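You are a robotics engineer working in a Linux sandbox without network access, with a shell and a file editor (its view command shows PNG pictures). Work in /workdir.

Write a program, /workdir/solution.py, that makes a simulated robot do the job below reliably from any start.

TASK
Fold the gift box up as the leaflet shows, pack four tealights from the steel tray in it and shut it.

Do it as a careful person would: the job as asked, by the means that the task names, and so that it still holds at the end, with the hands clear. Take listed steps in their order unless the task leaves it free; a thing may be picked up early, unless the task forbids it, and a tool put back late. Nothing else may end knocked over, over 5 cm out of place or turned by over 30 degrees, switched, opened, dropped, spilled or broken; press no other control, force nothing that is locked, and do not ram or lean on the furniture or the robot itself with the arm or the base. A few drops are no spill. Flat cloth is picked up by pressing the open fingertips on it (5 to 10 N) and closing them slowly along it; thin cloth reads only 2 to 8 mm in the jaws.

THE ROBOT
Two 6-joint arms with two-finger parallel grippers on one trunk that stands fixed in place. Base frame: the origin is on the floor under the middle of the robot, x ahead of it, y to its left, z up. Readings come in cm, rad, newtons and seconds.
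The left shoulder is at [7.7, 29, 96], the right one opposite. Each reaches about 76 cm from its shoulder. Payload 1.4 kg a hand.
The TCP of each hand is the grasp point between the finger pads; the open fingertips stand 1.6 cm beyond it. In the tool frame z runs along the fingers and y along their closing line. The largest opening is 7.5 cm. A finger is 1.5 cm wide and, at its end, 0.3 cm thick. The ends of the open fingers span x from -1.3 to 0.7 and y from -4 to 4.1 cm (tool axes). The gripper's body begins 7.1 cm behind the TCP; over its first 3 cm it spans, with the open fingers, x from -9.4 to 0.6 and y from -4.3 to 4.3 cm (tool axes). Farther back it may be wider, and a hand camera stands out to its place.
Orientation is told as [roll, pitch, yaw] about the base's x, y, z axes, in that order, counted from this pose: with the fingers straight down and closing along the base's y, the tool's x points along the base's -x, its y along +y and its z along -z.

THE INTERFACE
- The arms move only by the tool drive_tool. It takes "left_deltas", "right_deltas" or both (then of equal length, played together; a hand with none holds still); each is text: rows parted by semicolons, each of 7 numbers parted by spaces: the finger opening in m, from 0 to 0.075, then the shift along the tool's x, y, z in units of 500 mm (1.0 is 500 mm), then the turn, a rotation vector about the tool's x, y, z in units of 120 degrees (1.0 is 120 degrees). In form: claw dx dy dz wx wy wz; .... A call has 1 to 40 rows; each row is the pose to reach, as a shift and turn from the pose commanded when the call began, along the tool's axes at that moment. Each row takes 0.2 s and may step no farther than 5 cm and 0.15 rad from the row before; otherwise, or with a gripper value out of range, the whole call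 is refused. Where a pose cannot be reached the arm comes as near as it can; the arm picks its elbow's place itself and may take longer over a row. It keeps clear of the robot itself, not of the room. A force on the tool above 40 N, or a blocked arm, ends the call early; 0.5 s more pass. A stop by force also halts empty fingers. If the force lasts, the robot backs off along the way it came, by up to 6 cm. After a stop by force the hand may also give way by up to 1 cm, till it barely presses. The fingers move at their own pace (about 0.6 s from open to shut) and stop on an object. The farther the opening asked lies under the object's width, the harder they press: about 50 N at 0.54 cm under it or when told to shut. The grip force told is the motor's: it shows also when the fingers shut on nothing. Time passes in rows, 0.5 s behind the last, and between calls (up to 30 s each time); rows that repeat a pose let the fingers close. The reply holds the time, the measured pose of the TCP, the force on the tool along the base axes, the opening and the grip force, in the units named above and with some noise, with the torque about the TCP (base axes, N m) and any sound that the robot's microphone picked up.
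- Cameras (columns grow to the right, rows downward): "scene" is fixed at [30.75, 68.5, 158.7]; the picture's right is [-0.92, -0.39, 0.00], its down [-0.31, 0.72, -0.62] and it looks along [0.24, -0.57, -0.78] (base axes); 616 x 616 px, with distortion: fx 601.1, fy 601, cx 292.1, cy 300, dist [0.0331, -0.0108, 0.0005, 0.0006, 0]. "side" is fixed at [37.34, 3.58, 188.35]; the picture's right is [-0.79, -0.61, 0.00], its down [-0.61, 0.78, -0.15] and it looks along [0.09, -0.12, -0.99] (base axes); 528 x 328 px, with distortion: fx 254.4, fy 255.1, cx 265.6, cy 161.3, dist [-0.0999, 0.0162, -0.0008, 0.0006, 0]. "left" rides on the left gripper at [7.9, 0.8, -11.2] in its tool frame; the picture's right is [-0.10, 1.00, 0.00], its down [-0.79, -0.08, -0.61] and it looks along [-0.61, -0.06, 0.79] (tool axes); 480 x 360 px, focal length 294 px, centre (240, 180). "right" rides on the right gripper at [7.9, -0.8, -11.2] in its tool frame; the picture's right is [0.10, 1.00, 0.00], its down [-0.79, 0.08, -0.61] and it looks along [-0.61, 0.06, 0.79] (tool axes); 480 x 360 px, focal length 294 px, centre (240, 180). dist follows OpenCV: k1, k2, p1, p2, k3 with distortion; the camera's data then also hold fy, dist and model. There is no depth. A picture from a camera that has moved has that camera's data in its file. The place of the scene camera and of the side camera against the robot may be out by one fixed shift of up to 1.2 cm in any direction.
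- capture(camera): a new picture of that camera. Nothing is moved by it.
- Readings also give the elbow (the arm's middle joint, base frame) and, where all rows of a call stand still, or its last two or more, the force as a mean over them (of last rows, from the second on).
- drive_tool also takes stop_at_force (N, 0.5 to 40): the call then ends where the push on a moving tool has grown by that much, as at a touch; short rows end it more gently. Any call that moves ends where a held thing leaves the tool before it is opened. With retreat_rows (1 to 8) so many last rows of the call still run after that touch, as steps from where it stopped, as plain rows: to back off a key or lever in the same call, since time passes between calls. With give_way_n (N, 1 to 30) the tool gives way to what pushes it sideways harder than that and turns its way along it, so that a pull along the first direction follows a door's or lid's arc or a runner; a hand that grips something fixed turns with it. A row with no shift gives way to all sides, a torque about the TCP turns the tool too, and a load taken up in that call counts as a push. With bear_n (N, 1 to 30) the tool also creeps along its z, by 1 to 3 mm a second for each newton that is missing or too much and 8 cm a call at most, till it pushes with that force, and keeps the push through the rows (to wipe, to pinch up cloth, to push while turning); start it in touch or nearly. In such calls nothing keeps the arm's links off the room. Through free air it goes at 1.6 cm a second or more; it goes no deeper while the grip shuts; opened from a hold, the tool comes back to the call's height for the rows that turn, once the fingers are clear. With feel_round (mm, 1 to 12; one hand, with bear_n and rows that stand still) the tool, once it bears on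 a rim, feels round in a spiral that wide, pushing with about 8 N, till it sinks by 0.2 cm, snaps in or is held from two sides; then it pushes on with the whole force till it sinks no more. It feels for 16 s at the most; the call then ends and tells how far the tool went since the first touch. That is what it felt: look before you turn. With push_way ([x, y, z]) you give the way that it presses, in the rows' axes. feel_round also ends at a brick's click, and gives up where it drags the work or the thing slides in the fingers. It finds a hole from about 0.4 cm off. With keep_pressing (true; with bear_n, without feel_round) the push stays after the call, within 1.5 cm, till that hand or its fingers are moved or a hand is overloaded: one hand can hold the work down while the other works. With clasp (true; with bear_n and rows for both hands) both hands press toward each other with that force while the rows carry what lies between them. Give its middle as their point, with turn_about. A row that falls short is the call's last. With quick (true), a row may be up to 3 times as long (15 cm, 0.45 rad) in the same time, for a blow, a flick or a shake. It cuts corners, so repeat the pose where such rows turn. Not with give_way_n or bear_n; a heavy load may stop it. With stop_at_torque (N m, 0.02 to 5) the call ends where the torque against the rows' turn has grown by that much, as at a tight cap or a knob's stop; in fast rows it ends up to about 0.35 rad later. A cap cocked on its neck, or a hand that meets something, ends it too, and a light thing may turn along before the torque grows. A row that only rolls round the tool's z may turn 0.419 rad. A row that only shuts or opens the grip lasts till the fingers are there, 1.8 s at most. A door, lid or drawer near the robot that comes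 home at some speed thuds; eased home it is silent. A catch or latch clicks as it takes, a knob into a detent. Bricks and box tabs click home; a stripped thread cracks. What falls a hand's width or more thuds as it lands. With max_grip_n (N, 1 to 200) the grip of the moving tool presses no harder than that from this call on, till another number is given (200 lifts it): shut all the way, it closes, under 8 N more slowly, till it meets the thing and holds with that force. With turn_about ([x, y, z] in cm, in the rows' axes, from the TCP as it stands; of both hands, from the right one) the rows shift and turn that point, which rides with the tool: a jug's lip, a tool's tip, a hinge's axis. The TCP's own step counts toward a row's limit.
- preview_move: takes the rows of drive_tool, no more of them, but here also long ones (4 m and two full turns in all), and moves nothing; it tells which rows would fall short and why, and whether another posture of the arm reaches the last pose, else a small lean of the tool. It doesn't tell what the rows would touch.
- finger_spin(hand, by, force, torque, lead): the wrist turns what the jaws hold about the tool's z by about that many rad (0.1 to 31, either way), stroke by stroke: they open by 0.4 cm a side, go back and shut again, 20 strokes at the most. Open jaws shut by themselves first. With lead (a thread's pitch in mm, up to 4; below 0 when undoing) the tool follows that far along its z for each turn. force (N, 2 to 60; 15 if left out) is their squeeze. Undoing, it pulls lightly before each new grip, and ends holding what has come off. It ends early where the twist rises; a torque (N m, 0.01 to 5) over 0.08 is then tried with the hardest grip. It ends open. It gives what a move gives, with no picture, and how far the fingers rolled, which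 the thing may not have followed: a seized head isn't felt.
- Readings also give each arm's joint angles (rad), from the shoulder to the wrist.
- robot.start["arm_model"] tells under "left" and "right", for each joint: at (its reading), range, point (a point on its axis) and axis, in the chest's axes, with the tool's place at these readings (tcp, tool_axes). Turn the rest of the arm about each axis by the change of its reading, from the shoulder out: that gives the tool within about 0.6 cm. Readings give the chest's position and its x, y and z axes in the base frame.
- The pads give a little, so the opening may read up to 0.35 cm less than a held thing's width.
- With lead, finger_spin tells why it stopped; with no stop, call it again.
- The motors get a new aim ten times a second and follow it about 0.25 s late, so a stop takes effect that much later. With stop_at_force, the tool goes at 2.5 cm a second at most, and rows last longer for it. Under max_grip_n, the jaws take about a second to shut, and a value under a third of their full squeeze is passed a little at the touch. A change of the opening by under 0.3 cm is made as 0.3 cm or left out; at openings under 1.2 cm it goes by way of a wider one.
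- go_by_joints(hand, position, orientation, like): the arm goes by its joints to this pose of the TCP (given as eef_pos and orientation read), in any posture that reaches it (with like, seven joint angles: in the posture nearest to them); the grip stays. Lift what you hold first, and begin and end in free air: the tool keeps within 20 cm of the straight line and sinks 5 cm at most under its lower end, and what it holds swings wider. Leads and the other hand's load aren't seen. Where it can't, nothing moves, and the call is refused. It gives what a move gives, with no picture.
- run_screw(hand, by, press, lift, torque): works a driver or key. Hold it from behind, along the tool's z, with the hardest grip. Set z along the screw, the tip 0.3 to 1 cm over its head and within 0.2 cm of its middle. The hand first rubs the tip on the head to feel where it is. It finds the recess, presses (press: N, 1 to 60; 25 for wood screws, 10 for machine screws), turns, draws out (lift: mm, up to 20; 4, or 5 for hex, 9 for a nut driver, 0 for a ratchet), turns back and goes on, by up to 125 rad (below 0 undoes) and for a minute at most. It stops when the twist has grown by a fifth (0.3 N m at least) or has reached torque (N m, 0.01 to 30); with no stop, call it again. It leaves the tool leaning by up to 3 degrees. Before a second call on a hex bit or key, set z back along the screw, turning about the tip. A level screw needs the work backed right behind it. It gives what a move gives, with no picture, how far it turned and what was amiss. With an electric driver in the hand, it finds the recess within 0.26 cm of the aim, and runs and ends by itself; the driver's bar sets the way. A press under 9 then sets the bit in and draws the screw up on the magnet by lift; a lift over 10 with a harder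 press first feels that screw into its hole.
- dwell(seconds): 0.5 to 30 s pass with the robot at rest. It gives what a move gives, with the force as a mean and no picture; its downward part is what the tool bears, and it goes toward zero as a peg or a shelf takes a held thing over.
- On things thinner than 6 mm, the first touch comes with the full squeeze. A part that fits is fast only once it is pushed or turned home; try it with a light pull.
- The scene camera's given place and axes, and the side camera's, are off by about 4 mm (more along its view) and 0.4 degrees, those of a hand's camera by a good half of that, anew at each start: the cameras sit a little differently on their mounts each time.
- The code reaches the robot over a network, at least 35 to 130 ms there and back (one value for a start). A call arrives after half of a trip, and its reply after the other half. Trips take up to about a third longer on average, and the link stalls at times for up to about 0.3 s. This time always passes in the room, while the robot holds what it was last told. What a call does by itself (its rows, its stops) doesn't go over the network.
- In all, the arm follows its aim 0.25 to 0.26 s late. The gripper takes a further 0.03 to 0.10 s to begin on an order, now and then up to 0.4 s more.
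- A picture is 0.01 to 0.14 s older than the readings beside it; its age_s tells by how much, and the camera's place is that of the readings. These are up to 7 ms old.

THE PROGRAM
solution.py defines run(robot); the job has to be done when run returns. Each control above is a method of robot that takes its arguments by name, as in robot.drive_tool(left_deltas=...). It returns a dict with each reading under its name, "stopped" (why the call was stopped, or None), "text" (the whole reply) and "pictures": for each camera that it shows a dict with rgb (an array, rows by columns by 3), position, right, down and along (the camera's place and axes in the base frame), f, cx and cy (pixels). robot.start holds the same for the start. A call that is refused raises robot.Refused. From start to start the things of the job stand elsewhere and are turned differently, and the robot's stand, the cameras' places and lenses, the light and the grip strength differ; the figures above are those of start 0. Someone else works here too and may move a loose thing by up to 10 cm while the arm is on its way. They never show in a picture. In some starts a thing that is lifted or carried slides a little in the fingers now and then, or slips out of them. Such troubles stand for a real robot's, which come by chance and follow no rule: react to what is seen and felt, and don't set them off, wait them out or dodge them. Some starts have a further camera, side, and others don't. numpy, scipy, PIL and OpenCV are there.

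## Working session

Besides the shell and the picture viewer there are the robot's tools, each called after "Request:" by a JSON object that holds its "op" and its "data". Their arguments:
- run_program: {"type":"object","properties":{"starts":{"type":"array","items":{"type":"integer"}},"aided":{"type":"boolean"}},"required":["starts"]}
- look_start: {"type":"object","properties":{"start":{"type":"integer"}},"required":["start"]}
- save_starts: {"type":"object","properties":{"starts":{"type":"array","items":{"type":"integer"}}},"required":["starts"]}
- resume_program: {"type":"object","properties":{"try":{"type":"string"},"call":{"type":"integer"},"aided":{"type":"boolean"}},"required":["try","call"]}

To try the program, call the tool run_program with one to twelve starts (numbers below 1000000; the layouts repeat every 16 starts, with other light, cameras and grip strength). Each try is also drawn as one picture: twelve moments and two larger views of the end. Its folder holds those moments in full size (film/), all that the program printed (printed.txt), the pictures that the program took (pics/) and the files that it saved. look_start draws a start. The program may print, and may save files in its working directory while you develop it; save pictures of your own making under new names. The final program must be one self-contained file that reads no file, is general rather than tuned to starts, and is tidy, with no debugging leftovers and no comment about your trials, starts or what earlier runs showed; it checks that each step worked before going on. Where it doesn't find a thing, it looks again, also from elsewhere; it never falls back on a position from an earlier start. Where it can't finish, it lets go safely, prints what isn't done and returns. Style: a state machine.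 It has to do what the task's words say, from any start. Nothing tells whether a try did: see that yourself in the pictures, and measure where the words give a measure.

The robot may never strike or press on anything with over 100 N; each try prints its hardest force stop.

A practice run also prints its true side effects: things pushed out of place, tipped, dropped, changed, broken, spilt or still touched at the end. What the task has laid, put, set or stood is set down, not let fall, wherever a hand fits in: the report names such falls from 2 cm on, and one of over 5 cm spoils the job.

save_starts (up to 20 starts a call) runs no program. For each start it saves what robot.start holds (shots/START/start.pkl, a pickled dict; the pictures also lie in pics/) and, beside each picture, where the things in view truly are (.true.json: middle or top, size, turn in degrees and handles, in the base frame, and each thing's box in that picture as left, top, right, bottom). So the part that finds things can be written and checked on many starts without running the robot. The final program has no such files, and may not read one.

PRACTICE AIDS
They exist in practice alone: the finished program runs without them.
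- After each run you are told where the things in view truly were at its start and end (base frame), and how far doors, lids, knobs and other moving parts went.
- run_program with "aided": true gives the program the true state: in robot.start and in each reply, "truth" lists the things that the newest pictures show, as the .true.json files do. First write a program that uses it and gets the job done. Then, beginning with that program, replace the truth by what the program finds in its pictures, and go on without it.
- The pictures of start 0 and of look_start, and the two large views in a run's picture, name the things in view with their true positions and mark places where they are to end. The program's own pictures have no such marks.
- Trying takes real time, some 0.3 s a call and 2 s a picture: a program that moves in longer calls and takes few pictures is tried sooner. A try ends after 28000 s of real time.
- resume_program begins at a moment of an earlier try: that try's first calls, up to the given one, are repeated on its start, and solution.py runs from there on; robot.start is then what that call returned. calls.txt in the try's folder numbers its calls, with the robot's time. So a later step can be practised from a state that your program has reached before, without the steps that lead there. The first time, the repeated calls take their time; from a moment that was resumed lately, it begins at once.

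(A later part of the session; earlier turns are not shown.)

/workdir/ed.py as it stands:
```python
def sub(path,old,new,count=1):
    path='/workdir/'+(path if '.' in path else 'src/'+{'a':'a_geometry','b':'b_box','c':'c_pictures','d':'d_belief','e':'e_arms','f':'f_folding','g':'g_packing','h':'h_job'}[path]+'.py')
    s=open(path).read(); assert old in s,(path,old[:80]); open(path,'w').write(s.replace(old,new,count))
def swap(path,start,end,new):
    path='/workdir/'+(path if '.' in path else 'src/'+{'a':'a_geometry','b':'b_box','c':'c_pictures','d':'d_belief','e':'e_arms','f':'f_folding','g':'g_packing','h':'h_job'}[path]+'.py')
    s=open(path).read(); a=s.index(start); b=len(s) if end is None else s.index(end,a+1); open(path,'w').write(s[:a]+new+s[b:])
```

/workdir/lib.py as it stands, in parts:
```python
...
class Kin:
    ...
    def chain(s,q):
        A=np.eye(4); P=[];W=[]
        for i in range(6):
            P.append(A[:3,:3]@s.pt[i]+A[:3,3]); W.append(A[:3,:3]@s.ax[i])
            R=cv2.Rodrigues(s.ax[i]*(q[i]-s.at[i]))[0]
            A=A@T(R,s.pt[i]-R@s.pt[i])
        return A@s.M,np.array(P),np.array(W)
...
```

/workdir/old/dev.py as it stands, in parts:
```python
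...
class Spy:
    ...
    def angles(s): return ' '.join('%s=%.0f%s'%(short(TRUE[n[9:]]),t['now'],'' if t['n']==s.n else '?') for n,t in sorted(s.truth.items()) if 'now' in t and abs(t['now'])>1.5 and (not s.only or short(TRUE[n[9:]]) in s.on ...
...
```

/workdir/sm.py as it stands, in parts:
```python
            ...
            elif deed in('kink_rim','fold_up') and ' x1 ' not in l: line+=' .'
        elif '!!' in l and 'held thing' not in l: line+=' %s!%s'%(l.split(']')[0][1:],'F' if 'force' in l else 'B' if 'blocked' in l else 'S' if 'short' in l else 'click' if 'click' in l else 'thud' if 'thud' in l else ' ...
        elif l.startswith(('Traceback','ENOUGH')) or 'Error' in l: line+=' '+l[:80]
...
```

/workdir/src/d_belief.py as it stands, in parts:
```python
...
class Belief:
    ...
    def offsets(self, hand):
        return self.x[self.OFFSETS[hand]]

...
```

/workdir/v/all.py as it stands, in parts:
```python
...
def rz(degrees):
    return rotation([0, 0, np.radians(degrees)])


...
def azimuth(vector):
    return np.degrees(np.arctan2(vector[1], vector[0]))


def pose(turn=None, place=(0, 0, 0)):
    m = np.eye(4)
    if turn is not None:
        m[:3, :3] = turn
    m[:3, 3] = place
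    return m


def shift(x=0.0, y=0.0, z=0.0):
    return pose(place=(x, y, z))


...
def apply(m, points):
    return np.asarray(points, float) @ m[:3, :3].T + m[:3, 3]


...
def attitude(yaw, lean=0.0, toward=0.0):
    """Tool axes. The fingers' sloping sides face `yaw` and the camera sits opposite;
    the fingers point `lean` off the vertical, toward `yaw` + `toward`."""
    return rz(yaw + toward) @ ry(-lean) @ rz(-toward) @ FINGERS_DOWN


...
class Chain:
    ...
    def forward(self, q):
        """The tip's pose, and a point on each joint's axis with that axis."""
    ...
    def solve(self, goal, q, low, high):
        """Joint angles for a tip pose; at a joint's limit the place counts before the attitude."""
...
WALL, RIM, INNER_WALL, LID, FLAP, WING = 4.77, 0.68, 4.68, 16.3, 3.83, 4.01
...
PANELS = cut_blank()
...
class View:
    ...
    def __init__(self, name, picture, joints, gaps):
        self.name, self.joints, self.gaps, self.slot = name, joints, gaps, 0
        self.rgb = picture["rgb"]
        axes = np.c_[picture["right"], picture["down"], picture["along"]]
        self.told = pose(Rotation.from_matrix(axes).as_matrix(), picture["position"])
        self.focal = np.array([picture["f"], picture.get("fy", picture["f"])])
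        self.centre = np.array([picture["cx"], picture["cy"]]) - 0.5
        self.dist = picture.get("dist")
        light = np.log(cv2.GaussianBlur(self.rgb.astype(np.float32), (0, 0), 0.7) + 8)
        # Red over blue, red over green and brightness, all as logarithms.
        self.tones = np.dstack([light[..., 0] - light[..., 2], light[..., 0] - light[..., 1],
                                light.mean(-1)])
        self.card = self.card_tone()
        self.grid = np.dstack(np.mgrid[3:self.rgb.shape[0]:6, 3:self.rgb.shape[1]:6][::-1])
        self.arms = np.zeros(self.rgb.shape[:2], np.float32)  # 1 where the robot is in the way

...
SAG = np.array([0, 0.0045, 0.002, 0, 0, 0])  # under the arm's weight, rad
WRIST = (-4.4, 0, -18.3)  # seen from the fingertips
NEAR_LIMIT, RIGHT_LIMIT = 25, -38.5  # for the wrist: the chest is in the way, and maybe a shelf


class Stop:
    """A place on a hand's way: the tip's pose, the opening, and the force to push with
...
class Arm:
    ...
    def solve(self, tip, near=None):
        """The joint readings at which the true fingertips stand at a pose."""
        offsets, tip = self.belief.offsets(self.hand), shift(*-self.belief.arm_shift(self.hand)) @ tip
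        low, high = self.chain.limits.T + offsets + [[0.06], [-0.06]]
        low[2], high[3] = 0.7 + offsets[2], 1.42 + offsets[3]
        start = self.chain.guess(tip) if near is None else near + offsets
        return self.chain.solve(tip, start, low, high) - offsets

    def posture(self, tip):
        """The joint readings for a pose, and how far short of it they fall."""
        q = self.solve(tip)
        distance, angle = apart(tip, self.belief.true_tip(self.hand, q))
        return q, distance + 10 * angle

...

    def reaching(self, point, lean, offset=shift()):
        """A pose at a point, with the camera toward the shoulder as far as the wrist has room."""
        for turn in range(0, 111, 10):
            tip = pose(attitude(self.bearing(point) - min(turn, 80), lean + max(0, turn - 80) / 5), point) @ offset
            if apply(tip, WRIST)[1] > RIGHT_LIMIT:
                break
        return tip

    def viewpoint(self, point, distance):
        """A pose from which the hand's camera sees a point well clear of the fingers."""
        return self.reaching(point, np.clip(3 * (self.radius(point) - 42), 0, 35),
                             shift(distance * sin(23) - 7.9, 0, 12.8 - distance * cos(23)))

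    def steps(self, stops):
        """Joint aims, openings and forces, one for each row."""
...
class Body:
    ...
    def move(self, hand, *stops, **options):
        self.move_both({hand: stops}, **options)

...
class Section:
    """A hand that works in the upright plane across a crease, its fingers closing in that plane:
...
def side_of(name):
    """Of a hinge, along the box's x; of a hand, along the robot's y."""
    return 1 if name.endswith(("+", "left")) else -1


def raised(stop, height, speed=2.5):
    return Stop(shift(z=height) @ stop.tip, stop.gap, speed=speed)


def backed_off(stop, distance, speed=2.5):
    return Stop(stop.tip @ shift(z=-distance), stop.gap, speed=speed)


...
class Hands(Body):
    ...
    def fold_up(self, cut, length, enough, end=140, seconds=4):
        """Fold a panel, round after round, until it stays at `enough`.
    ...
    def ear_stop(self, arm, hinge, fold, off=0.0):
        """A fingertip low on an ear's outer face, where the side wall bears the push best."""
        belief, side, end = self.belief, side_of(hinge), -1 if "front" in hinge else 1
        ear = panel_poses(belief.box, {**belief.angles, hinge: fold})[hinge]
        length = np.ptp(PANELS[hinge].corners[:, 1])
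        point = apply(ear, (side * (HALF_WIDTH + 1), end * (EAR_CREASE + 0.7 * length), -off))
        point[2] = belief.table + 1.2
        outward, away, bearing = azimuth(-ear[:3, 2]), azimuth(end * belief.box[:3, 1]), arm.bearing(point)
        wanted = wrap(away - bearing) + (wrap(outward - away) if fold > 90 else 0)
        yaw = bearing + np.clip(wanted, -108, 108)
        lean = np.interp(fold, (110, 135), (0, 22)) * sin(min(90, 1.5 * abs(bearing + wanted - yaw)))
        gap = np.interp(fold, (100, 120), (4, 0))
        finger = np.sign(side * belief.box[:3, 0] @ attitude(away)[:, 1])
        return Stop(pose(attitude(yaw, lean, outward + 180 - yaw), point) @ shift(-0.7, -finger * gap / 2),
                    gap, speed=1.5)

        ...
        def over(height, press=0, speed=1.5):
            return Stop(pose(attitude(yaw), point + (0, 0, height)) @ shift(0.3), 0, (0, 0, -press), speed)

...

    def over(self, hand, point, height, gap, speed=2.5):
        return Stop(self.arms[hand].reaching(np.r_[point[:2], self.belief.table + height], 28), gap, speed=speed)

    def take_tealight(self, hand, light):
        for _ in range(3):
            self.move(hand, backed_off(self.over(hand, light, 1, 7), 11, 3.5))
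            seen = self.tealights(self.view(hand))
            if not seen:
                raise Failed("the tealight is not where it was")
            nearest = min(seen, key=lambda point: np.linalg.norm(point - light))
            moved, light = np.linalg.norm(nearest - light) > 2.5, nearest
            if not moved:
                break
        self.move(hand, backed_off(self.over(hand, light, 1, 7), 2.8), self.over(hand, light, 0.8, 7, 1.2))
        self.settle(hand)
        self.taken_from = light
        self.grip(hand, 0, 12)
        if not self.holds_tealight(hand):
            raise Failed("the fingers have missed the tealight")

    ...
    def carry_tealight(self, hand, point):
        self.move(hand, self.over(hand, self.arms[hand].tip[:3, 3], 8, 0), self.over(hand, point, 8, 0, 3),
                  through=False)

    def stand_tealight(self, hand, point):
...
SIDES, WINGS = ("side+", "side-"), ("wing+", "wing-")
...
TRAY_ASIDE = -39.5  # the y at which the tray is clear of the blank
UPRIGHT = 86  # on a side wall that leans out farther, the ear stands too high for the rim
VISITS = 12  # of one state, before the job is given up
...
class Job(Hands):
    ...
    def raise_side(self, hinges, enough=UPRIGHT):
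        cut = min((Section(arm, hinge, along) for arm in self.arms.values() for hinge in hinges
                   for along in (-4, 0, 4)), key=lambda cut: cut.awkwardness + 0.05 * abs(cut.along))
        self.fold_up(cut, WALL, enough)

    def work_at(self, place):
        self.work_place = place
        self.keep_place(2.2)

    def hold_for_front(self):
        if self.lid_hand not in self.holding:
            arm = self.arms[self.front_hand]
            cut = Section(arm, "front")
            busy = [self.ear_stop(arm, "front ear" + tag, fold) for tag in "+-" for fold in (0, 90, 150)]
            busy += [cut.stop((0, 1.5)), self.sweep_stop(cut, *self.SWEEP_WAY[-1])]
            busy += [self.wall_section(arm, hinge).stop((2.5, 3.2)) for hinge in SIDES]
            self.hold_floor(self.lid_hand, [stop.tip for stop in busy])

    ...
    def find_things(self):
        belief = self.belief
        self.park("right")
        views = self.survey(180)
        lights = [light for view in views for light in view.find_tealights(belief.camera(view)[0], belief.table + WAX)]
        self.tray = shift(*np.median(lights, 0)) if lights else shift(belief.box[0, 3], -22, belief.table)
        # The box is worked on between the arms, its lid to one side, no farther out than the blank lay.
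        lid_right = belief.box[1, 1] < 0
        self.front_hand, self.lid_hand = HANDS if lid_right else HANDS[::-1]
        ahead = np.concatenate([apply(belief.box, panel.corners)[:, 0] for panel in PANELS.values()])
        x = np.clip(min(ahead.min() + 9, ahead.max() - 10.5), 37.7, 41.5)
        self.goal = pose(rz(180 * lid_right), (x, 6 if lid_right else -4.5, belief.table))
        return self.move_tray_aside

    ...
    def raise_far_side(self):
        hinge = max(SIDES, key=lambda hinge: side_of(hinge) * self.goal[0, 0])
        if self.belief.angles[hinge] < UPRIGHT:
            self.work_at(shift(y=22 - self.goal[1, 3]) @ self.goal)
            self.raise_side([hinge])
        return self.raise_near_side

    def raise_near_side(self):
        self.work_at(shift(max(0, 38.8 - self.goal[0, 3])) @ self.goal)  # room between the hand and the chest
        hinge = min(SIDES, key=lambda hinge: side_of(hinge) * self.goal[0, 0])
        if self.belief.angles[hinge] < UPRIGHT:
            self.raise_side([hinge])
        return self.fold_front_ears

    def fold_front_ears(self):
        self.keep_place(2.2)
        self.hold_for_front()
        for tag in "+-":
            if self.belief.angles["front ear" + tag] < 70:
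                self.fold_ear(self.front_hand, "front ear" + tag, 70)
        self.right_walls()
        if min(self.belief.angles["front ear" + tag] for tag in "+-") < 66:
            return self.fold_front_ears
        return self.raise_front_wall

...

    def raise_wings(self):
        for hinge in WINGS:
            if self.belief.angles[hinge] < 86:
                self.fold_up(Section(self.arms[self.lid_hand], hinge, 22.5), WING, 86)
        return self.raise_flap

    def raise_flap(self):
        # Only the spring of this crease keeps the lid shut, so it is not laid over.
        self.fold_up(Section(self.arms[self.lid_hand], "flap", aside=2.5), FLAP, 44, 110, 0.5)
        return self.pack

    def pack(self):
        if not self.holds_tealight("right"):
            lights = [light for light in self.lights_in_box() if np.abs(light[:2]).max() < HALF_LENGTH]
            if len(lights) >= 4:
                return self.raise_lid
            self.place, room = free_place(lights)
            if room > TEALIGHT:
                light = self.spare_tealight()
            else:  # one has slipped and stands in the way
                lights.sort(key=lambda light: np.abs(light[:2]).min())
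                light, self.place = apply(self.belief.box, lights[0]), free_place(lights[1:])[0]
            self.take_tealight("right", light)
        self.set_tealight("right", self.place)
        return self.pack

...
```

View /workdir/runs/097_start6/film.png

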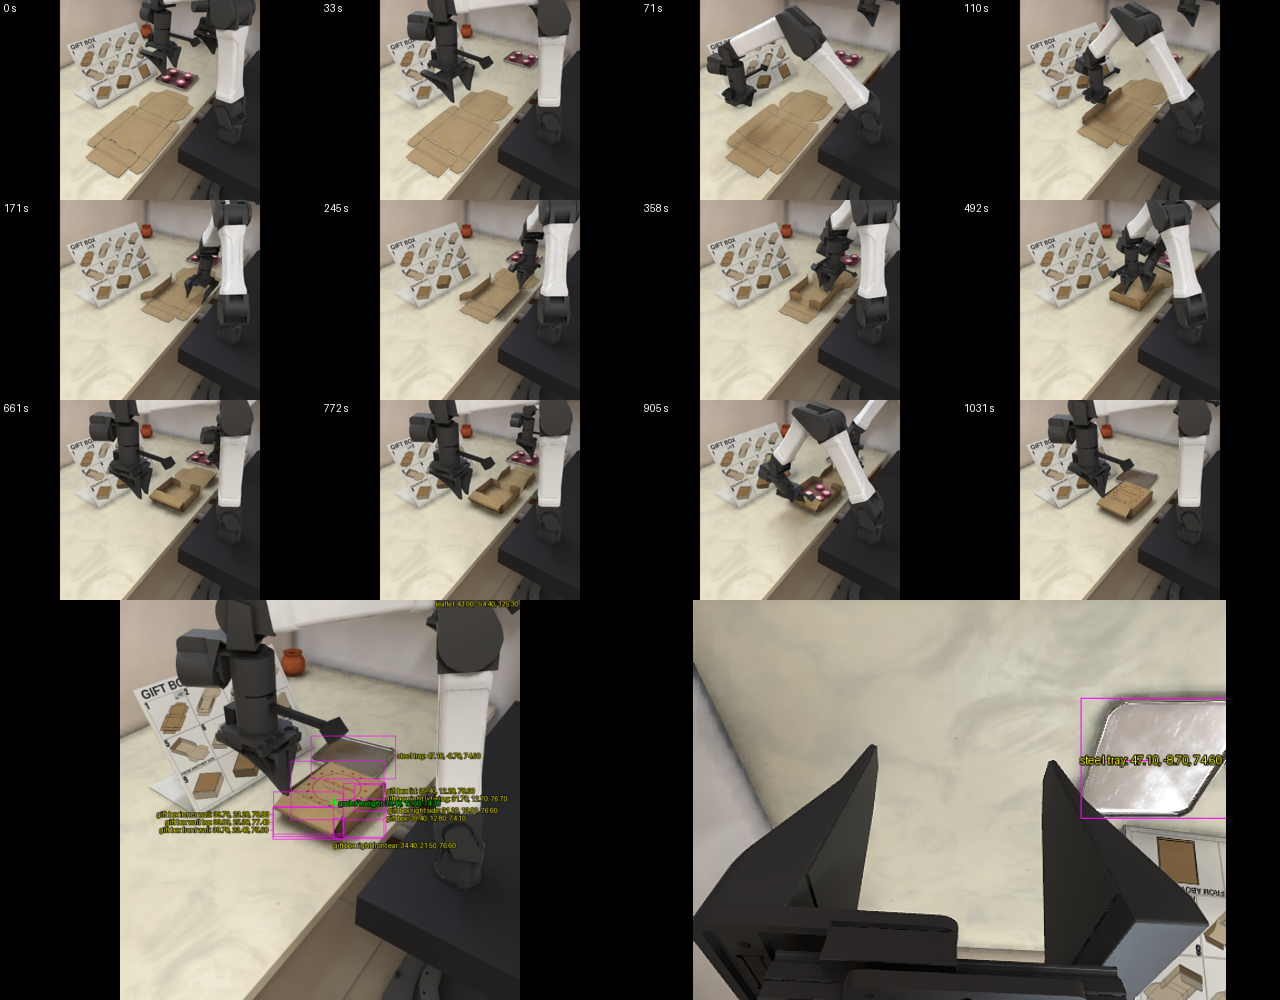

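```bash
cd /workdir && cat > t_lean.py <<'E'
import dev,pickle,glob,sys,numpy as np
from dev import *
class R:  # stub
    Refused=Exception
def load(run,cp):
    job,name,n,truth=pickle.load(open(glob.glob('/workdir/runs/%s/cp/%d_*.pkl'%(run,cp))[0],'rb')); return job
def path(job,tips):
    arm=job.arms['right']; arm.aim=arm.solve(tips[0]); arm.gap=7; arm.force=np.zeros(6)
    for q,_,_ in arm.steps([Stop(t,speed=3) for t in tips[1:]]):
        m,p,a=arm.chain.forward(q+job.belief.offsets('right'))
        print(np.round(q,2),'el',np.round(p[2],0),'j4',np.round(p[3],0),'j5',np.round(p[4],0),'tip',np.round(m[:3,3],0))
job=load('097_start6',523); arm=job.arms['right']; print(job.tray[:3,3])
light=np.array([35,-36,76.])
path(job,[arm.viewpoint(job.tray[:3,3],36),backed_off(job.over('right',light,1,7),11).tip])
import glob
job=load('097_start5',int(sorted(glob.glob('/workdir/runs/097_start5/cp/*pack.pkl'))[1].split('/')[-1][:3])); arm=job.arms['right']; print(job.tray[:3,3])
light=np.array([34.8,-44.9,76.])
path(job,[job.over('right',light,1,7).tip,job.over('right',light,8,7).tip,job.over('right',apply(job.belief.box,(3,-3,0)),8,7).tip])
E
python t_lean.py; grep -n "arm_spheres" -A22 src/d_belief.py | sed -n 1,40p
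```

```text
[ 44.62 -38.82  74.65]
[-0.24  0.3   1.61  1.19  1.54  0.07] el [ 16. -32. 121.] j4 [ 40. -38. 119.] j5 [ 45. -39. 112.] tip [ 38. -38.  93.]
[-0.24  0.15  1.87  0.98  1.54  0.07] el [ 12. -31. 122.] j4 [ 36. -37. 117.] j5 [ 41. -38. 110.] tip [ 37. -37.  91.]
[-0.23  0.02  2.11  0.78  1.54  0.07] el [  8. -31. 122.] j4 [ 32. -36. 115.] j5 [ 38. -37. 109.] tip [ 35. -37.  89.]
[-0.23 -0.11  2.33  0.59  1.54  0.07] el [  5. -30. 122.] j4 [ 28. -35. 112.] j5 [ 34. -36. 107.] tip [ 33. -36.  87.]
[-0.23 -0.23  2.55  0.4   1.54  0.07] el [  2. -29. 122.] j4 [ 24. -34. 109.] j5 [ 30. -35. 105.] tip [ 32. -36.  85.]
[ 38.27 -41.03  74.66]
[-0.28  0.45  2.12  0.58  2.17  1.64] el [ 19. -34. 120.] j4 [ 36. -39. 102.] j5 [ 40. -40.  95.] tip [ 34. -45.  77.]
[-0.28  0.38  2.09  0.67  2.17  1.64] el [ 17. -33. 121.] j4 [ 36. -39. 105.] j5 [ 40. -40.  97.] tip [ 34. -45.  80.]
[-0.28  0.33  2.05  0.76  2.17  1.64] el [ 16. -33. 121.] j4 [ 36. -39. 107.] j5 [ 40. -40. 100.] tip [ 34. -45.  82.]
[-0.21  0.28  2.12  0.71  2.17  1.58] el [ 15. -32. 121.] j4 [ 35. -36. 107.] j5 [ 39. -37. 100.] tip [ 34. -43.  82.]
[-0.12  0.23  2.18  0.68  2.16  1.52] el [ 14. -31. 122.] j4 [ 34. -33. 107.] j5 [ 39. -34. 100.] tip [ 34. -40.  82.]
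[-0.04  0.2   2.23  0.64  2.16  1.47] el [ 13. -30. 122.] j4 [ 33. -31. 107.] j5 [ 38. -31. 100.] tip [ 34. -37.  82.]
[0.05 0.17 2.26 0.62 2.15 1.42] el [ 12. -30. 122.] j4 [ 33. -29. 107.] j5 [ 37. -28. 100.] tip [ 34. -35.  82.]
[0.14 0.14 2.29 0.59 2.15 1.37] el [ 12. -29. 122.] j4 [ 32. -26. 107.] j5 [ 36. -26. 100.] tip [ 34. -32.  82.]
[0.22 0.13 2.31 0.57 2.14 1.32] el [ 11. -29. 122.] j4 [ 31. -24. 107.] j5 [ 36. -23. 100.] tip [ 34. -30.  82.]
[0.31 0.12 2.32 0.55 2.13 1.27] el [ 11. -28. 122.] j4 [ 30. -22. 107.] j5 [ 35. -21. 100.] tip [ 34. -27.  82.]
[0.39 0.12 2.32 0.52 2.11 1.21] el [ 11. -28. 122.] j4 [ 29. -20. 107.] j5 [ 34. -18. 101.] tip [ 34. -25.  82.]
[0.46 0.13 2.31 0.5  2.1  1.16] el [ 11. -28. 122.] j4 [ 29. -19. 107.] j5 [ 34. -16. 101.] tip [ 34. -22.  82.]
[0.53 0.14 2.3  0.47 2.08 1.09] el [ 11. -27. 122.] j4 [ 28. -17. 107.] j5 [ 33. -14. 101.] tip [ 34. -20.  82.]
[0.6  0.16 2.28 0.45 2.06 1.02] el [ 11. -27. 122.] j4 [ 28. -15. 107.] j5 [ 32. -12. 101.] tip [ 34. -17.  82.]
[0.65 0.18 2.25 0.42 2.04 0.95] el [ 11. -26. 122.] j4 [ 27. -14. 107.] j5 [ 32. -10. 101.] tip [ 34. -15.  82.]
[0.71 0.2  2.22 0.39 2.01 0.87] el [ 12. -25. 122.] j4 [ 27. -12. 107.] j5 [ 32.  -8. 101.] tip [ 34. -12.  82.]
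[0.75 0.24 2.18 0.37 1.98 0.78] el [ 12. -24. 122.] j4 [ 27. -10. 107.] j5 [ 31.  -6. 101.] tip [ 34. -10.  82.]
[0.79 0.27 2.14 0.35 1.94 0.7 ] el [ 12. -24. 121.] j4 [ 27.  -9. 107.] j5 [ 31.  -4. 102.] tip [34. -7. 82.]
[0.83 0.31 2.09 0.33 1.9  0.61] el [ 13. -23. 121.] j4 [ 27.  -7. 107.] j5 [ 31.  -2. 102.] tip [34. -5. 82.]
[0.86 0.36 2.03 0.32 1.85 0.52] el [ 13. -22. 121.] j4 [ 27.  -6. 107.] j5 [ 31.  -1. 102.] tip [34. -2. 82.]
[0.89 0.4  1.96 0.32 1.8  0.43] el [ 14. -20. 120.] j4 [ 27.  -4. 107.] j5 [ 31.   1. 102.] tip [34.  0. 82.]
[0.91 0.46 1.88 0.33 1.75 0.33] el [ 14. -19. 120.] j4 [ 28.  -2. 107.] j5 [ 32.   3. 102.] tip [34.  3. 82.]
[0.93 0.51 1.79 0.35 1.7  0.24] el [ 15. -18. 119.] j4 [ 28.  -0. 107.] j5 [ 32.   5. 102.] tip [34.  5. 82.]
[0.95 0.58 1.69 0.38 1.64 0.15] el [ 15. -17. 118.] j4 [ 28.   2. 107.] j5 [ 33.   7. 102.] tip [34.  8. 82.]
[0.97 0.64 1.58 0.42 1.58 0.05] el [ 16. -15. 117.] j4 [ 29.   4. 107.] j5 [ 33.   9. 102.] tip [34. 10. 82.]
86:    def arm_spheres(self, hand, joints):
87-        """Centres and radii of spheres that cover an arm, from the fingertips to the shoulder."""
88-        tip, points, _ = self.chains[hand].forward(joints + self.offsets(hand))
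89-        links = [a + (b - a) * share for a, b in zip(points[1:4], points[2:5])
90-                 for share in np.linspace(0, 1, 6)]
91-        return (np.vstack([apply(tip, HAND_SPHERES[:, :3]), links]) + self.arm_shift(hand),
92-                np.r_[HAND_SPHERES[:, 3], np.full(len(links), 4.5)])
93-
94-    def camera(self, view):
95-        """The camera's pose, and how each unknown would move it."""
96-        twists = np.zeros((len(self.x), 6))
97-        mount, jitter = self.x[self.MOUNTS[view.name]], self.x[self.JITTERS[view.slot]]
98-        camera = view.told @ pose(rotation(mount[3:]), mount[:3])
99-        if view.name in HANDS:
100-            chain, q = self.chains[view.name], view.joints[view.name]
101-            _, points, axes = chain.forward(q + self.offsets(view.name))
102-            tip = self.true_tip(view.name, q)
103-            camera = tip @ pose(rotation(jitter[3:]), jitter[:3]) @ inverse(chain.tip(q)) @ camera
104-            twists[self.OFFSETS[view.name]] = np.c_[np.cross(points + self.arm_shift(view.name), axes), axes]
105-            twists[self.SHIFTS[view.name]] = np.eye(3, 6)
106-            twists[self.JITTERS[view.slot]] = twists_at(tip[:3, :3], tip[:3, 3])
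107-        twists[self.MOUNTS[view.name]] = twists_at(camera[:3, :3], camera[:3, 3])
108-        return camera, twists
--
169:            hidden |= behind(*self.arm_spheres(hand, view.joints[hand]), camera[:3, 3], points)
170-        return hidden
171-
172-    def tune(self, view):
173-        """Under a strong colour cast, take the card's tone from where the box is believed to be."""
174-        camera, pixels = self.camera(view)[0], view.grid.reshape(1, -1, 2)
175-        tones = view.sample(pixels)[0]
176-        met = first_hits(self.poses(), camera[:3, 3], view.rays(camera, pixels[0]))[0] >= 0
177-        on, around = (tones[part & (tones[:, 2] > 4.3)] for part in (met, ~met))
178-        if min(len(on), len(around)) > 100:
179-            tone = np.median(on[on[:, 2] >= np.median(on[:, 2])], 0)
180-            if tone[0] > np.median(around[:, 0]) + 0.12 and abs(tone[0] - view.card[0]) > 0.08:
181-                view.card = tone
182-
183-    def mark_arms(self, view):
184-        """Mark what is dark and grey, wherever a hand may be in the picture."""
```

```bash
cd /workdir && ls shots/5/pics shots/6/pics | tr '\n' ' '; python - <<'E'
import json,glob
for s in range(16):
    out=set()
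    for f in glob.glob('/workdir/shots/%d/pics/*.true.json'%s):
        d=json.load(open(f)); d=d if isinstance(d,list) else d.get('things',d)
        for t in d:
            if not t['name'].startswith(('gift','tealight','steel')): out.add((t['name'],tuple(round(v) for v in t.get('centre',t.get('top',[]))),tuple(round(v) for v in t.get('size',[]))))
    print(s,sorted(out))
E
```

```text
shots/5/pics: 000_left.json 000_left.png 000_left.true.json 000_right.json 000_right.png 000_right.true.json 000_scene.json 000_scene.png 000_scene.true.json 000_side.json 000_side.png 000_side.true.json  shots/6/pics: 000_left.json 000_left.png 000_left.true.json 000_right.json 000_right.png 000_right.true.json 000_scene.json 000_scene.png 000_scene.true.json 000_side.json 000_side.png 000_side.true.json 0 [('leaflet', (48, -64, 125), (42, 19, 26))]
1 []
2 [('leaflet', (61, 9, 87), (42, 19, 26))]
3 []
4 []
5 []
6 []
7 [('leaflet', (48, -69, 125), (42, 19, 26))]
8 []
9 [('leaflet', (53, -69, 125), (42, 19, 26))]
10 []
11 []
12 []
13 [('leaflet', (43, -59, 125), (42, 19, 26))]
14 [('leaflet', (43, -59, 125), (42, 19, 26))]
15 []
```

```bash
cd /workdir && cat > t_shelf.py <<'E'
import json,cv2,numpy as np,glob,sys,os
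ims=[]
for s in map(int,sys.argv[2:]):
    f='shots/%d/pics/000_%s'%(s,sys.argv[1])
    if not os.path.exists(f+'.png'): continue
    im=cv2.imread(f+'.png'); c=json.load(open(f+'.json')); k=2; im=cv2.resize(im,None,fx=k,fy=k,interpolation=cv2.INTER_CUBIC)
    R=np.array([c['right'],c['down'],c['along']]); p=np.array(c['position']); p=p*100 if abs(p).max()<5 else p
    K=np.array([[c['f'],0,c['cx']],[0,c.get('fy',c['f']),c['cy']],[0,0,1.]]); d=np.array(c.get('dist',[0]*5),float)
    for y,col in((-35,(0,255,0)),(-40,(0,0,255)),(-45,(255,0,0)),(-50,(255,255,0))):
        P=np.array([[x,y,112.] for x in range(0,81,5)]); uv=cv2.projectPoints((P-p)@R.T,np.zeros(3),np.zeros(3),K,d)[0][:,0]*k
        for u in uv: cv2.circle(im,tuple(u.astype(int)),2,col,-1)
    cv2.putText(im,str(s),(10,40),0,1.2,(0,0,255),2)
    ims.append(cv2.resize(im,(640,int(640*im.shape[0]/im.shape[1])),interpolation=cv2.INTER_AREA))
h=max(i.shape[0] for i in ims); ims=[np.vstack([i,np.zeros((h-i.shape[0],640,3),np.uint8)]) for i in ims]
if len(ims)%2: ims.append(ims[0]*0)
cv2.imwrite('v/shelf.png',np.vstack([np.hstack(ims[i:i+2]) for i in range(0,len(ims),2)]))
E
python t_shelf.py side 5 6 8 11 15 14; ls shots/*/pics/000_side.png | tr '\n' ' '
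```

```text
shots/0/pics/000_side.png shots/1/pics/000_side.png shots/10/pics/000_side.png shots/11/pics/000_side.png shots/12/pics/000_side.png shots/13/pics/000_side.png shots/14/pics/000_side.png shots/15/pics/000_side.png shots/2/pics/000_side.png shots/3/pics/000_side.png shots/4/pics/000_side.png shots/5/pics/000_side.png shots/6/pics/000_side.png shots/7/pics/000_side.png shots/8/pics/000_side.png shots/9/pics/000_side.png 
```

View /workdir/v/shelf.png

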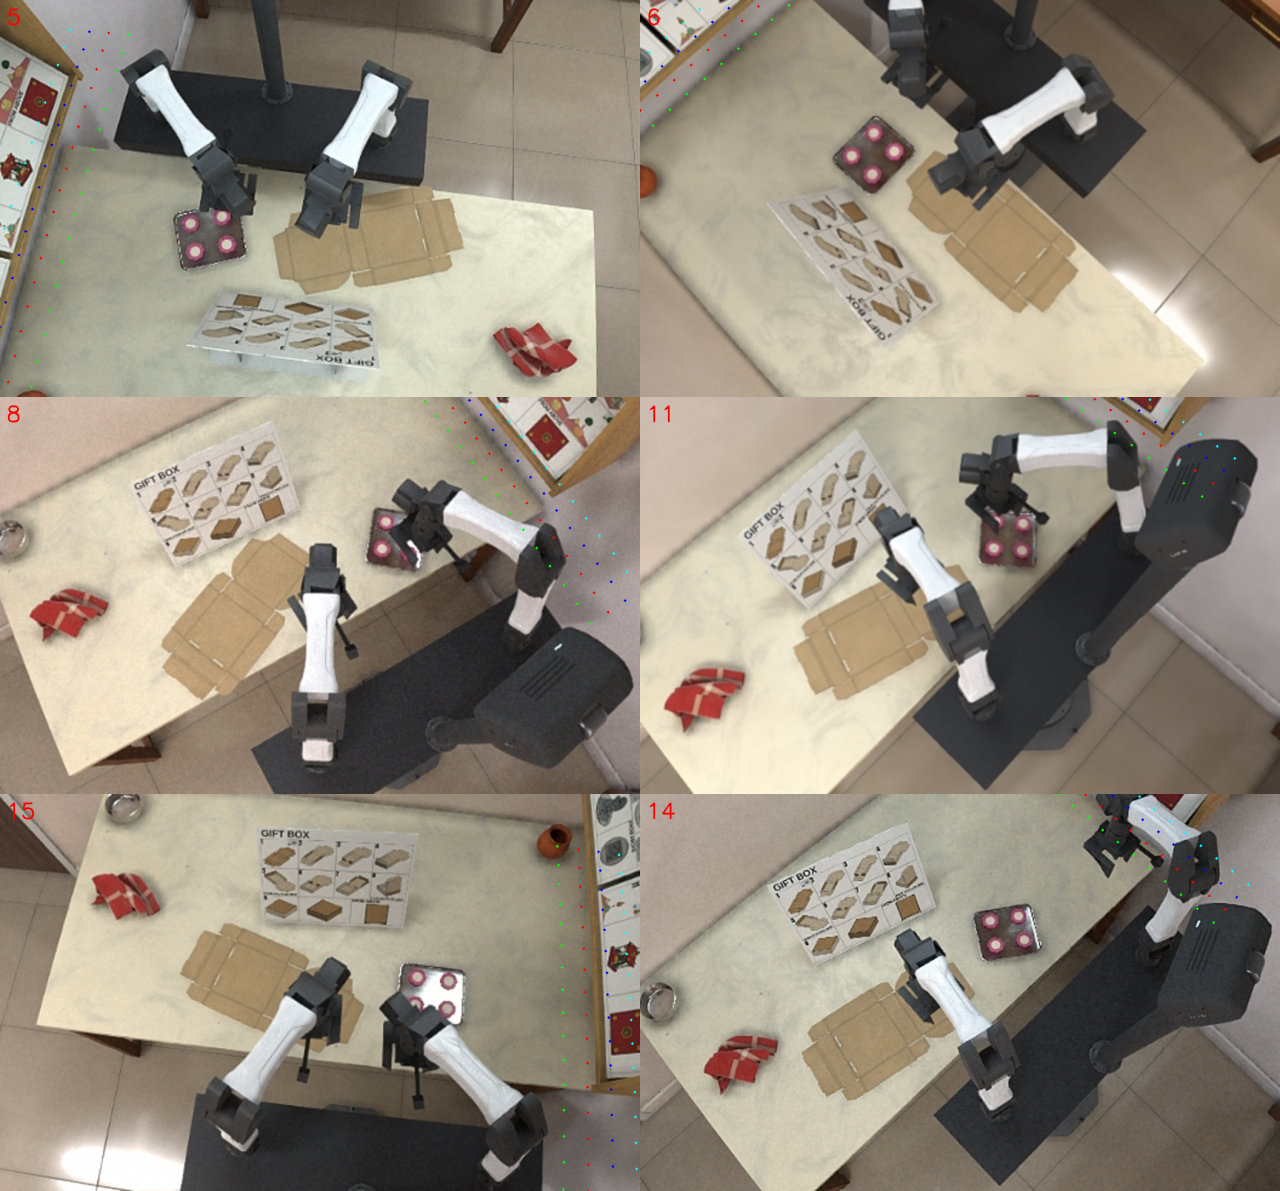

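```bash
cd /workdir && cat > t_edge.py <<'E'
import dev,numpy as np
from dev import *
L={0:(52.7,27.2,-170,29,65),1:(45.3,37.7,176,19,61),2:(32.5,18.7,6,20,49),3:(32.5,29.7,166,19,53),4:(36,14,-172,20,58),5:(29.9,38,-162,15,51),6:(38.6,37.2,-178,25,57),7:(43.5,22.7,177,30,67),8:(49.7,36.2,-156,34,72),9:(48.7,22.9,172,35,73),10:(42.3,22.8,-168,29,67),11:(43.1,37.1,164,19,60),12:(49.8,35,-169,31,70),13:(47.4,37.1,19,24,63),14:(46.1,42.2,170,25,63),15:(51.3,37.2,162,29,69)}
for s,(x,y,yaw,e,f) in L.items():
    B=pose(rz(yaw),(x,y,74)); a=np.concatenate([apply(B,p.corners)[:,0] for p in PANELS.values()])
    g=np.clip(min(a.min()+9,a.max()-10.5),37.7,41.5)
    print(s,'blank %.1f..%.1f edge %d leaflet %d goal %.1f  near wing at %.1f -> finger %.1f'%(a.min(),a.max(),e,f,g,max(g,a.min()+13.2),max(g,a.min()+13.2)-13))
E
python t_edge.py; sed -n 1,85p src/d_belief.py; grep -n "edge" src/d_belief.py
```

```text
0 blank 38.1..68.9 edge 29 leaflet 65 goal 41.5  near wing at 51.3 -> finger 38.3
1 blank 31.8..58.8 edge 19 leaflet 61 goal 40.8  near wing at 45.0 -> finger 32.0
2 blank 18.0..46.4 edge 20 leaflet 49 goal 37.7  near wing at 37.7 -> finger 24.7
3 blank 14.6..47.8 edge 19 leaflet 53 goal 37.7  near wing at 37.7 -> finger 24.7
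4 blank 21.7..51.4 edge 20 leaflet 58 goal 37.7  near wing at 37.7 -> finger 24.7
5 blank 14.0..49.5 edge 15 leaflet 51 goal 37.7  near wing at 37.7 -> finger 24.7
6 blank 25.4..51.8 edge 25 leaflet 57 goal 37.7  near wing at 38.6 -> finger 25.6
7 blank 30.2..56.8 edge 30 leaflet 67 goal 39.2  near wing at 43.4 -> finger 30.4
8 blank 33.1..71.5 edge 34 leaflet 72 goal 41.5  near wing at 46.3 -> finger 33.3
9 blank 33.3..63.0 edge 35 leaflet 73 goal 41.5  near wing at 46.5 -> finger 33.5
10 blank 27.3..59.4 edge 29 leaflet 67 goal 37.7  near wing at 40.5 -> finger 27.5
11 blank 24.3..58.7 edge 19 leaflet 60 goal 37.7  near wing at 37.7 -> finger 24.7
12 blank 35.0..66.5 edge 31 leaflet 70 goal 41.5  near wing at 48.2 -> finger 35.2
13 blank 27.5..63.4 edge 24 leaflet 63 goal 37.7  near wing at 40.7 -> finger 27.7
14 blank 29.9..60.7 edge 25 leaflet 63 goal 38.9  near wing at 43.1 -> finger 30.1
15 blank 31.7..67.2 edge 29 leaflet 69 goal 40.7  near wing at 44.9 -> finger 31.9


# ---------------------------------------------------------------- belief

WORKSPACE = (45, 10, 74)  # the middle of the search, at the usual height of a table
# Spheres that cover the hand: x, y, z from the fingertips, and a radius.
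HAND_SPHERES = np.array([
    (-0.5, 0, -1, 1.3), (-1.5, 0, -3.5, 2.5), (-2, 0, -7, 3.5), (-6.5, 0, -7, 3.5),
    (-2, 3, -9, 3), (-2, -3, -9, 3), (-7, 3, -9, 3), (-7, -3, -9, 3),
    (-4.4, 0, -13, 3.5), (-4.4, 0, -17, 3.8), (2, 0, -12.8, 1.2), (5, 0, -12.8, 1.2),
    (7.9, 0, -12.8, 2.2)])


def behind(centres, radii, origin, points):
    """Which points are hidden from `origin` by one of the spheres."""
    sight, hidden = points - origin, np.zeros(points.shape[:-1], bool)
    for centre, radius in zip(centres - origin, radii):
        share = np.clip((sight @ centre) / (sight ** 2).sum(-1), 0, 1)
        hidden |= ((sight * share[..., None] - centre) ** 2).sum(-1) < radius ** 2
    return hidden


class Belief:
    """An iterated Kalman filter over the box's place, its creases, the table's height,
    and the errors of the joint readings and of the cameras' mounts."""

    PLACE, TABLE, ANGLES = slice(0, 3), 3, slice(4, 18)
    JITTERS = slice(18, 24), slice(60, 66)  # of the hand, in each of two pictures
    OFFSETS = {"left": slice(24, 30), "right": slice(30, 36)}
    SHIFTS = {"left": slice(66, 69), "right": slice(69, 72)}
    MOUNTS = {"left": slice(36, 42), "right": slice(42, 48),
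              "scene": slice(48, 54), "side": slice(54, 60)}
    JITTER_SPREAD = [0.25] * 3 + [0.013] * 3

    def __init__(self, chains):
        self.chains = chains
        self.guesses = [{}]  # sets of angles that the last deed may have left, the likeliest first
        self.edge = 0.0  # the x from which on there is sure to be table
        self.x = np.zeros(72)
        self.x[:4] = WORKSPACE[0], WORKSPACE[1], 0, WORKSPACE[2]
        spread = np.full(72, 0.002)
        spread[self.PLACE], spread[self.TABLE] = [2, 2, 0.05], 2.0
        for hand in HANDS:
            spread[self.OFFSETS[hand]], spread[self.SHIFTS[hand]] = np.radians([0.6, 0.8, 1.4, 4, 2, 3]), 10
            spread[self.MOUNTS[hand]] = [0.2, 0.2, 0.3] + [0.005] * 3
        for name in ("scene", "side"):
            spread[self.MOUNTS[name]] = [0.8, 0.8, 1.0] + [0.007] * 3
        self.cov = np.diag(spread ** 2)
        # Whatever the joints' offsets, the fingertips' place is nearly right straight ahead of the shoulder.
        for hand, chain in chains.items():
            jacobian = np.zeros((3, len(self.x)))
            jacobian[:, self.OFFSETS[hand]] = chain.jacobian(np.radians([0, 25, 105, 50, 90, 0]))[:3]
            jacobian[:, self.SHIFTS[hand]] = np.eye(3)
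            self.measure(jacobian, np.zeros(3), 0.4)

    # -- what is believed

    @property
    def table(self):
        return self.x[self.TABLE]

    @property
    def box(self):
        return pose(rotation([0, 0, self.x[2]]), [self.x[0], self.x[1], self.table])

    @property
    def angles(self):
        return dict(zip(HINGES, np.degrees(self.x[self.ANGLES])))

    def poses(self):
        return panel_poses(self.box, self.angles)

    def doubt(self, hinge):
        i = self.ANGLES.start + HINGES.index(hinge)
        return np.degrees(np.sqrt(self.cov[i, i]))

    def offsets(self, hand):
        return self.x[self.OFFSETS[hand]]

    def arm_shift(self, hand):
        return self.x[self.SHIFTS[hand]]

    def true_tip(self, hand, joints):
        return shift(*self.arm_shift(hand)) @ self.chains[hand].tip(joints + self.offsets(hand))

38:        self.edge = 0.0  # the x from which on there is sure to be table
197:    def edge_rows(self, view):
198:        """The edges that should show, with how each unknown would move them in the picture."""
201:        edges = view.card_edges(camera, poses)
202:        clear = ~self.hidden(view, camera, edges[0])
203:        points, pixels, normals, index, kinds, scales = (a[clear] for a in edges)
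215:    def edge_misses(self, view, widest):
216:        """How far off those edges are found, searching as widely as their doubt calls for."""
217:        edges, index, jacobian, noise = self.edge_rows(view)
222:        offsets, found = view.find_edges(*edges, reach)
224:        return offsets, found, np.minimum(spread + 3, reach), noise, jacobian, index, edges[2]
227:        """Fit the card's edges in some pictures. Returns, per panel, the edge points that agree
233:            parts = [part for part in (self.edge_misses(view, widest) for view in views) if part]
259:        before_table = view.on_level(camera, pixels[0, met], self.table)[:, 0] > self.edge
```

```bash
cd /workdir && cp -r src old/src_105 && cat > /tmp/e1.py <<'E'
import sys; sys.path.insert(0,'/workdir')
from ed import *
sub('e','''WRIST = (-4.4, 0, -18.3)  # seen from the fingertips
NEAR_LIMIT, RIGHT_LIMIT = 25, -38.5  # for the wrist: the chest is in the way, and maybe a shelf
''','''WRIST, CAMERA = np.array([(-4.4, 0, -18.3), (7.9, 0, -12.8)])  # seen from the fingertips
NEAR_LIMIT, RIGHT_LIMIT = 25, -36  # for the wrist: the chest is in the way, and maybe a shelf
CHEST = 21, 100  # the camera has to be farther out than this x, or above this z
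''')
swap('e','    def reaching(','    def viewpoint(','''    def reaching(self, point, lean, offset=shift(), back=0):
        """A pose at a point, with the camera toward the shoulder as far as it and the wrist have room,
        also when the hand is drawn `back` by so much."""
        def tip(turn, more):
            return pose(attitude(bearing - turn, lean + more), point) @ offset

        def cost(way):
            wrist, (x, _, z) = apply(tip(*way), (WRIST, CAMERA - (0, 0, back)))
            return (max(0, RIGHT_LIMIT - wrist[1]) + max(0, min(CHEST[0] - x, CHEST[1] - z))
                    + 0.002 * way[0] + 0.05 * way[1])

        bearing = self.bearing(point)
        return tip(*min(product(range(0, 91, 10), (0, 4, 8, 12)), key=cost))

''')
sub('g','''    def over(self, hand, point, height, gap, speed=2.5):
        return Stop(self.arms[hand].reaching(np.r_[point[:2], self.belief.table + height], 28), gap, speed=speed)
''','''    def over(self, hand, point, height, gap, speed=2.5, back=0):
        point = np.r_[point[:2], self.belief.table + height]
        return Stop(self.arms[hand].reaching(point, 28, back=back), gap, speed=speed)
''')
sub('g','backed_off(self.over(hand, light, 1, 7), 11, 3.5))','backed_off(self.over(hand, light, 1, 7, back=11), 11, 3.5))')
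sub('g','''        self.move(hand, backed_off(self.over(hand, light, 1, 7), 2.8), self.over(hand, light, 0.8, 7, 1.2))
''','''        grasp = self.over(hand, light, 0.8, 7, 1.2, 11)
        self.move(hand, backed_off(grasp, 3), grasp)
''')
sub('g','''        self.move(hand, self.over(hand, self.arms[hand].tip[:3, 3], 8, 0), self.over(hand, point, 8, 0, 3),
                  through=False)
''','''        here = Stop(self.arms[hand].aimed_tip, 0)
        self.move(hand, raised(here, self.belief.table + 8 - here.tip[2, 3]), self.over(hand, point, 8, 0, 3),
                  through=False)
''')
sub('f','''        gap = np.interp(fold, (100, 120), (4, 0))
''','')
sub('f','''shift(-0.7, -finger * gap / 2),
                    gap, speed=1.5)''','''shift(-0.7, -2 * finger),
                    4, speed=1.5)''')
sub('h','''        x = np.clip(min(ahead.min() + 9, ahead.max() - 10.5), 37.7, 41.5)
''','''        belief.edge = ahead.min()
        x = np.clip(min(ahead.min() + 9, ahead.max() - 10.5), 37.7, 41.5)
''')
sub('h','''    def hold_for_front(self):''','''    def goal_beyond(self, x):
        return shift(max(0, min(x, FARTHEST) - self.goal[0, 3])) @ self.goal

    def far_and_near(self, hinges):
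        return sorted(hinges, key=lambda hinge: -side_of(hinge) * self.goal[0, 0])

    def hold_for_front(self):''')
sub('h','''        hinge = max(SIDES, key=lambda hinge: side_of(hinge) * self.goal[0, 0])
''','''        hinge = self.far_and_near(SIDES)[0]
''')
swap('h','    def raise_near_side(','    def fold_front_ears(','''    def raise_near_side(self):
        hinge = self.far_and_near(SIDES)[1]
        if self.belief.angles[hinge] < 54:
            self.work_at(self.goal_beyond(max(NEAREST, self.belief.edge + INSET)))
            self.raise_side([hinge], 55)
        self.work_at(self.goal_beyond(NEAREST))
        if self.belief.angles[hinge] < UPRIGHT:
            self.raise_side([hinge])
        return self.fold_front_ears

''')
swap('h','    def raise_wings(','    def pack(','''    def raise_wings(self):
        for hinge, place in zip(self.far_and_near(WINGS), (self.goal, self.goal_beyond(self.belief.edge + INSET))):
            if self.belief.angles[hinge] < 86:
                self.work_at(place)
                self.fold_up(Section(self.arms[self.lid_hand], hinge, 22.5), WING, 86)
        return self.raise_flap

    def raise_flap(self):
        # Only the spring of this crease keeps the lid shut, so it is not laid over.
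        self.work_at(self.goal)
        self.fold_up(Section(self.arms[self.lid_hand], "flap", aside=2.5), FLAP, 44, 110, 0.5)
        return self.pack

''')
sub('h','''UPRIGHT = 86''','''NEAREST, FARTHEST = 38.8, 49  # of the box's x: room between the hand and the chest, and the arms' reach
INSET = 15.3  # of the box from the table's edge, for a finger to stand before a flat panel
UPRIGHT = 86''')
E
python /tmp/e1.py && sed -i "s/'thud' if 'thud' in l else '?'/'thud' if 'thud' in l else 'LEANT' if 'leant' in l else '?'/; s/%(l.split(']')\[0\]\[1:\],'F' if/%(l.split(']')[0][1:],'LEANT' if 'leant' in l else 'F' if/" sm.py && cat > t_lean.py <<'E'
import dev,pickle,glob,sys,numpy as np
from dev import *
job=pickle.load(open(glob.glob('/workdir/runs/097_start6/cp/523_*.pkl')[0],'rb'))[0]; arm=job.arms['right']
def show(t,n):
    q,s=arm.posture(t); m,p,a=arm.chain.forward(q+job.belief.offsets('right'))
    print(n,np.round(q,2),'short %.1f'%s,'j4',np.round(p[3],0),'j5',np.round(p[4],0),'cam',np.round(apply(t,CAMERA)),'lean %.0f'%np.degrees(np.arccos(-t[2,2])),'yaw %.0f'%azimuth(-t[:3,0]))
for l in ((35,-35),(34,-45),(43,-35),(43,-44),(50,-35),(50,-45),(35,3),(41,9)):
    s=job.over('right',np.r_[l,0],1,7,back=11); show(s.tip,l); show(backed_off(s,11).tip,'   back')
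for p in ((39,-39.5),(45,-41),(45,-47),(38,6),(52,-29)):
    show(arm.viewpoint(np.r_[p,74.],36),p)
E
python t_lean.py; python mock.py 8 13 2>&1 | tail -8
```

```text
(35, -35) [-0.11  0.32  2.48 -0.    1.81  0.62] short 0.0 j4 [ 30. -32. 100.] j5 [ 37. -33.  95.] cam [ 25. -27.  83.] lean 28 yaw -40
   back [ 0.02 -0.14  2.46  0.51  1.86  0.74] short 0.0 j4 [ 26. -29. 110.] j5 [ 33. -29. 104.] cam [ 21. -23.  92.] lean 28 yaw -40
(34, -45) [-0.25  0.47  2.29  0.23  2.21  1.3 ] short 0.0 j4 [ 34. -37.  99.] j5 [ 39. -38.  93.] cam [ 34. -31.  80.] lean 40 yaw -88
   back [-0.02  0.23  2.17  0.77  2.24  1.6 ] short 0.0 j4 [ 35. -30. 108.] j5 [ 39. -30. 100.] cam [ 33. -24.  88.] lean 40 yaw -88
(43, -35) [-0.15  0.51  2.18  0.03  1.54  0.07] short 0.0 j4 [ 37. -34. 100.] j5 [ 43. -36.  95.] cam [ 30. -33.  83.] lean 28 yaw -8
   back [-0.16  0.08  2.27  0.38  1.54  0.07] short 0.0 j4 [ 31. -34. 109.] j5 [ 38. -35. 105.] cam [ 25. -33.  92.] lean 28 yaw -8
(43, -44) [-0.18  0.66  1.94  0.34  2.2   1.23] short 0.0 j4 [ 41. -36.  99.] j5 [ 47. -37.  93.] cam [ 41. -30.  80.] lean 40 yaw -81
   back [0.01 0.44 1.88 0.77 2.23 1.46] short 0.0 j4 [ 41. -29. 108.] j5 [ 46. -29. 101.] cam [ 40. -23.  88.] lean 40 yaw -81
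(50, -35) [-0.13  0.7   1.84  0.19  1.54  0.07] short 0.0 j4 [ 44. -35. 100.] j5 [ 50. -36.  95.] cam [ 37. -34.  83.] lean 28 yaw -6
   back [-0.13  0.32  1.97  0.43  1.54  0.07] short 0.0 j4 [ 38. -34. 109.] j5 [ 45. -35. 105.] cam [ 32. -33.  92.] lean 28 yaw -6
(50, -45) [-0.17  0.93  1.41  0.72  2.23  1.42] short 0.0 j4 [ 50. -37.  99.] j5 [ 55. -38.  92.] cam [ 50. -31.  80.] lean 40 yaw -89
   back [-0.01  0.8   1.29  1.1   2.24  1.62] short 0.0 j4 [ 51. -30. 108.] j5 [ 55. -30. 100.] cam [ 50. -24.  88.] lean 40 yaw -89
(35, 3) [0.8  0.66 1.91 0.16 1.53 0.05] short 0.0 j4 [ 31.  -4. 100.] j5 [36.  1. 95.] cam [26. -7. 83.] lean 28 yaw 49
   back [0.79 0.27 2.03 0.42 1.52 0.04] short 0.0 j4 [ 28.  -8. 109.] j5 [ 33.  -3. 105.] cam [ 23. -11.  92.] lean 28 yaw 49
(41, 9) [0.8  0.92 1.41 0.4  1.53 0.05] short 0.0 j4 [ 37.   2. 100.] j5 [42.  7. 95.] cam [32. -1. 83.] lean 28 yaw 48
   back [0.79 0.57 1.6  0.55 1.53 0.05] short 0.0 j4 [ 34.  -1. 109.] j5 [ 38.   4. 105.] cam [29. -5. 92.] lean 28 yaw 48
(39, -39.5) [-0.21  0.21  1.7   1.26  1.59  0.86] short 0.0 j4 [ 38. -36. 120.] j5 [ 42. -37. 112.] cam [ 30. -26. 106.] lean 4 yaw -56
(45, -41) [-0.19  0.32  1.57  1.21  1.63  0.7 ] short 0.0 j4 [ 41. -36. 119.] j5 [ 46. -37. 112.] cam [ 32. -28. 105.] lean 8 yaw -46
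(45, -47) [-0.17  0.58  1.22  1.38  1.78  1.55] short 0.0 j4 [ 47. -37. 118.] j5 [ 51. -38. 111.] cam [ 46. -26. 103.] lean 14 yaw -94
(38, 6) [0.79 0.23 1.78 0.88 1.53 0.04] short 0.0 j4 [ 29.  -7. 117.] j5 [ 33.  -2. 111.] cam [ 22. -12. 101.] lean 18 yaw 48
(52, -29) [-0.    0.36  1.54  1.1   1.54  0.07] short 0.0 j4 [ 42. -30. 118.] j5 [ 48. -30. 112.] cam [ 31. -29. 103.] lean 12 yaw 1
             ~~~~~~~~~^^^^^^
  File "/workdir/v/mock_all.py", line 1030, in view
    picture = self.call("capture", camera=name)["pictures"][name]
              ~~~~~~~~~^^^^^^^^^^^^^^^^^^^^^^^^
  File "/workdir/v/mock_all.py", line 1023, in call
    self.clicks += sum(sounds.count("click") for sounds in re.findall(r"heard: (.*)", reply["text"]))
                                                                                      ~~~~~^^^^^^^^
KeyError: 'text'
```

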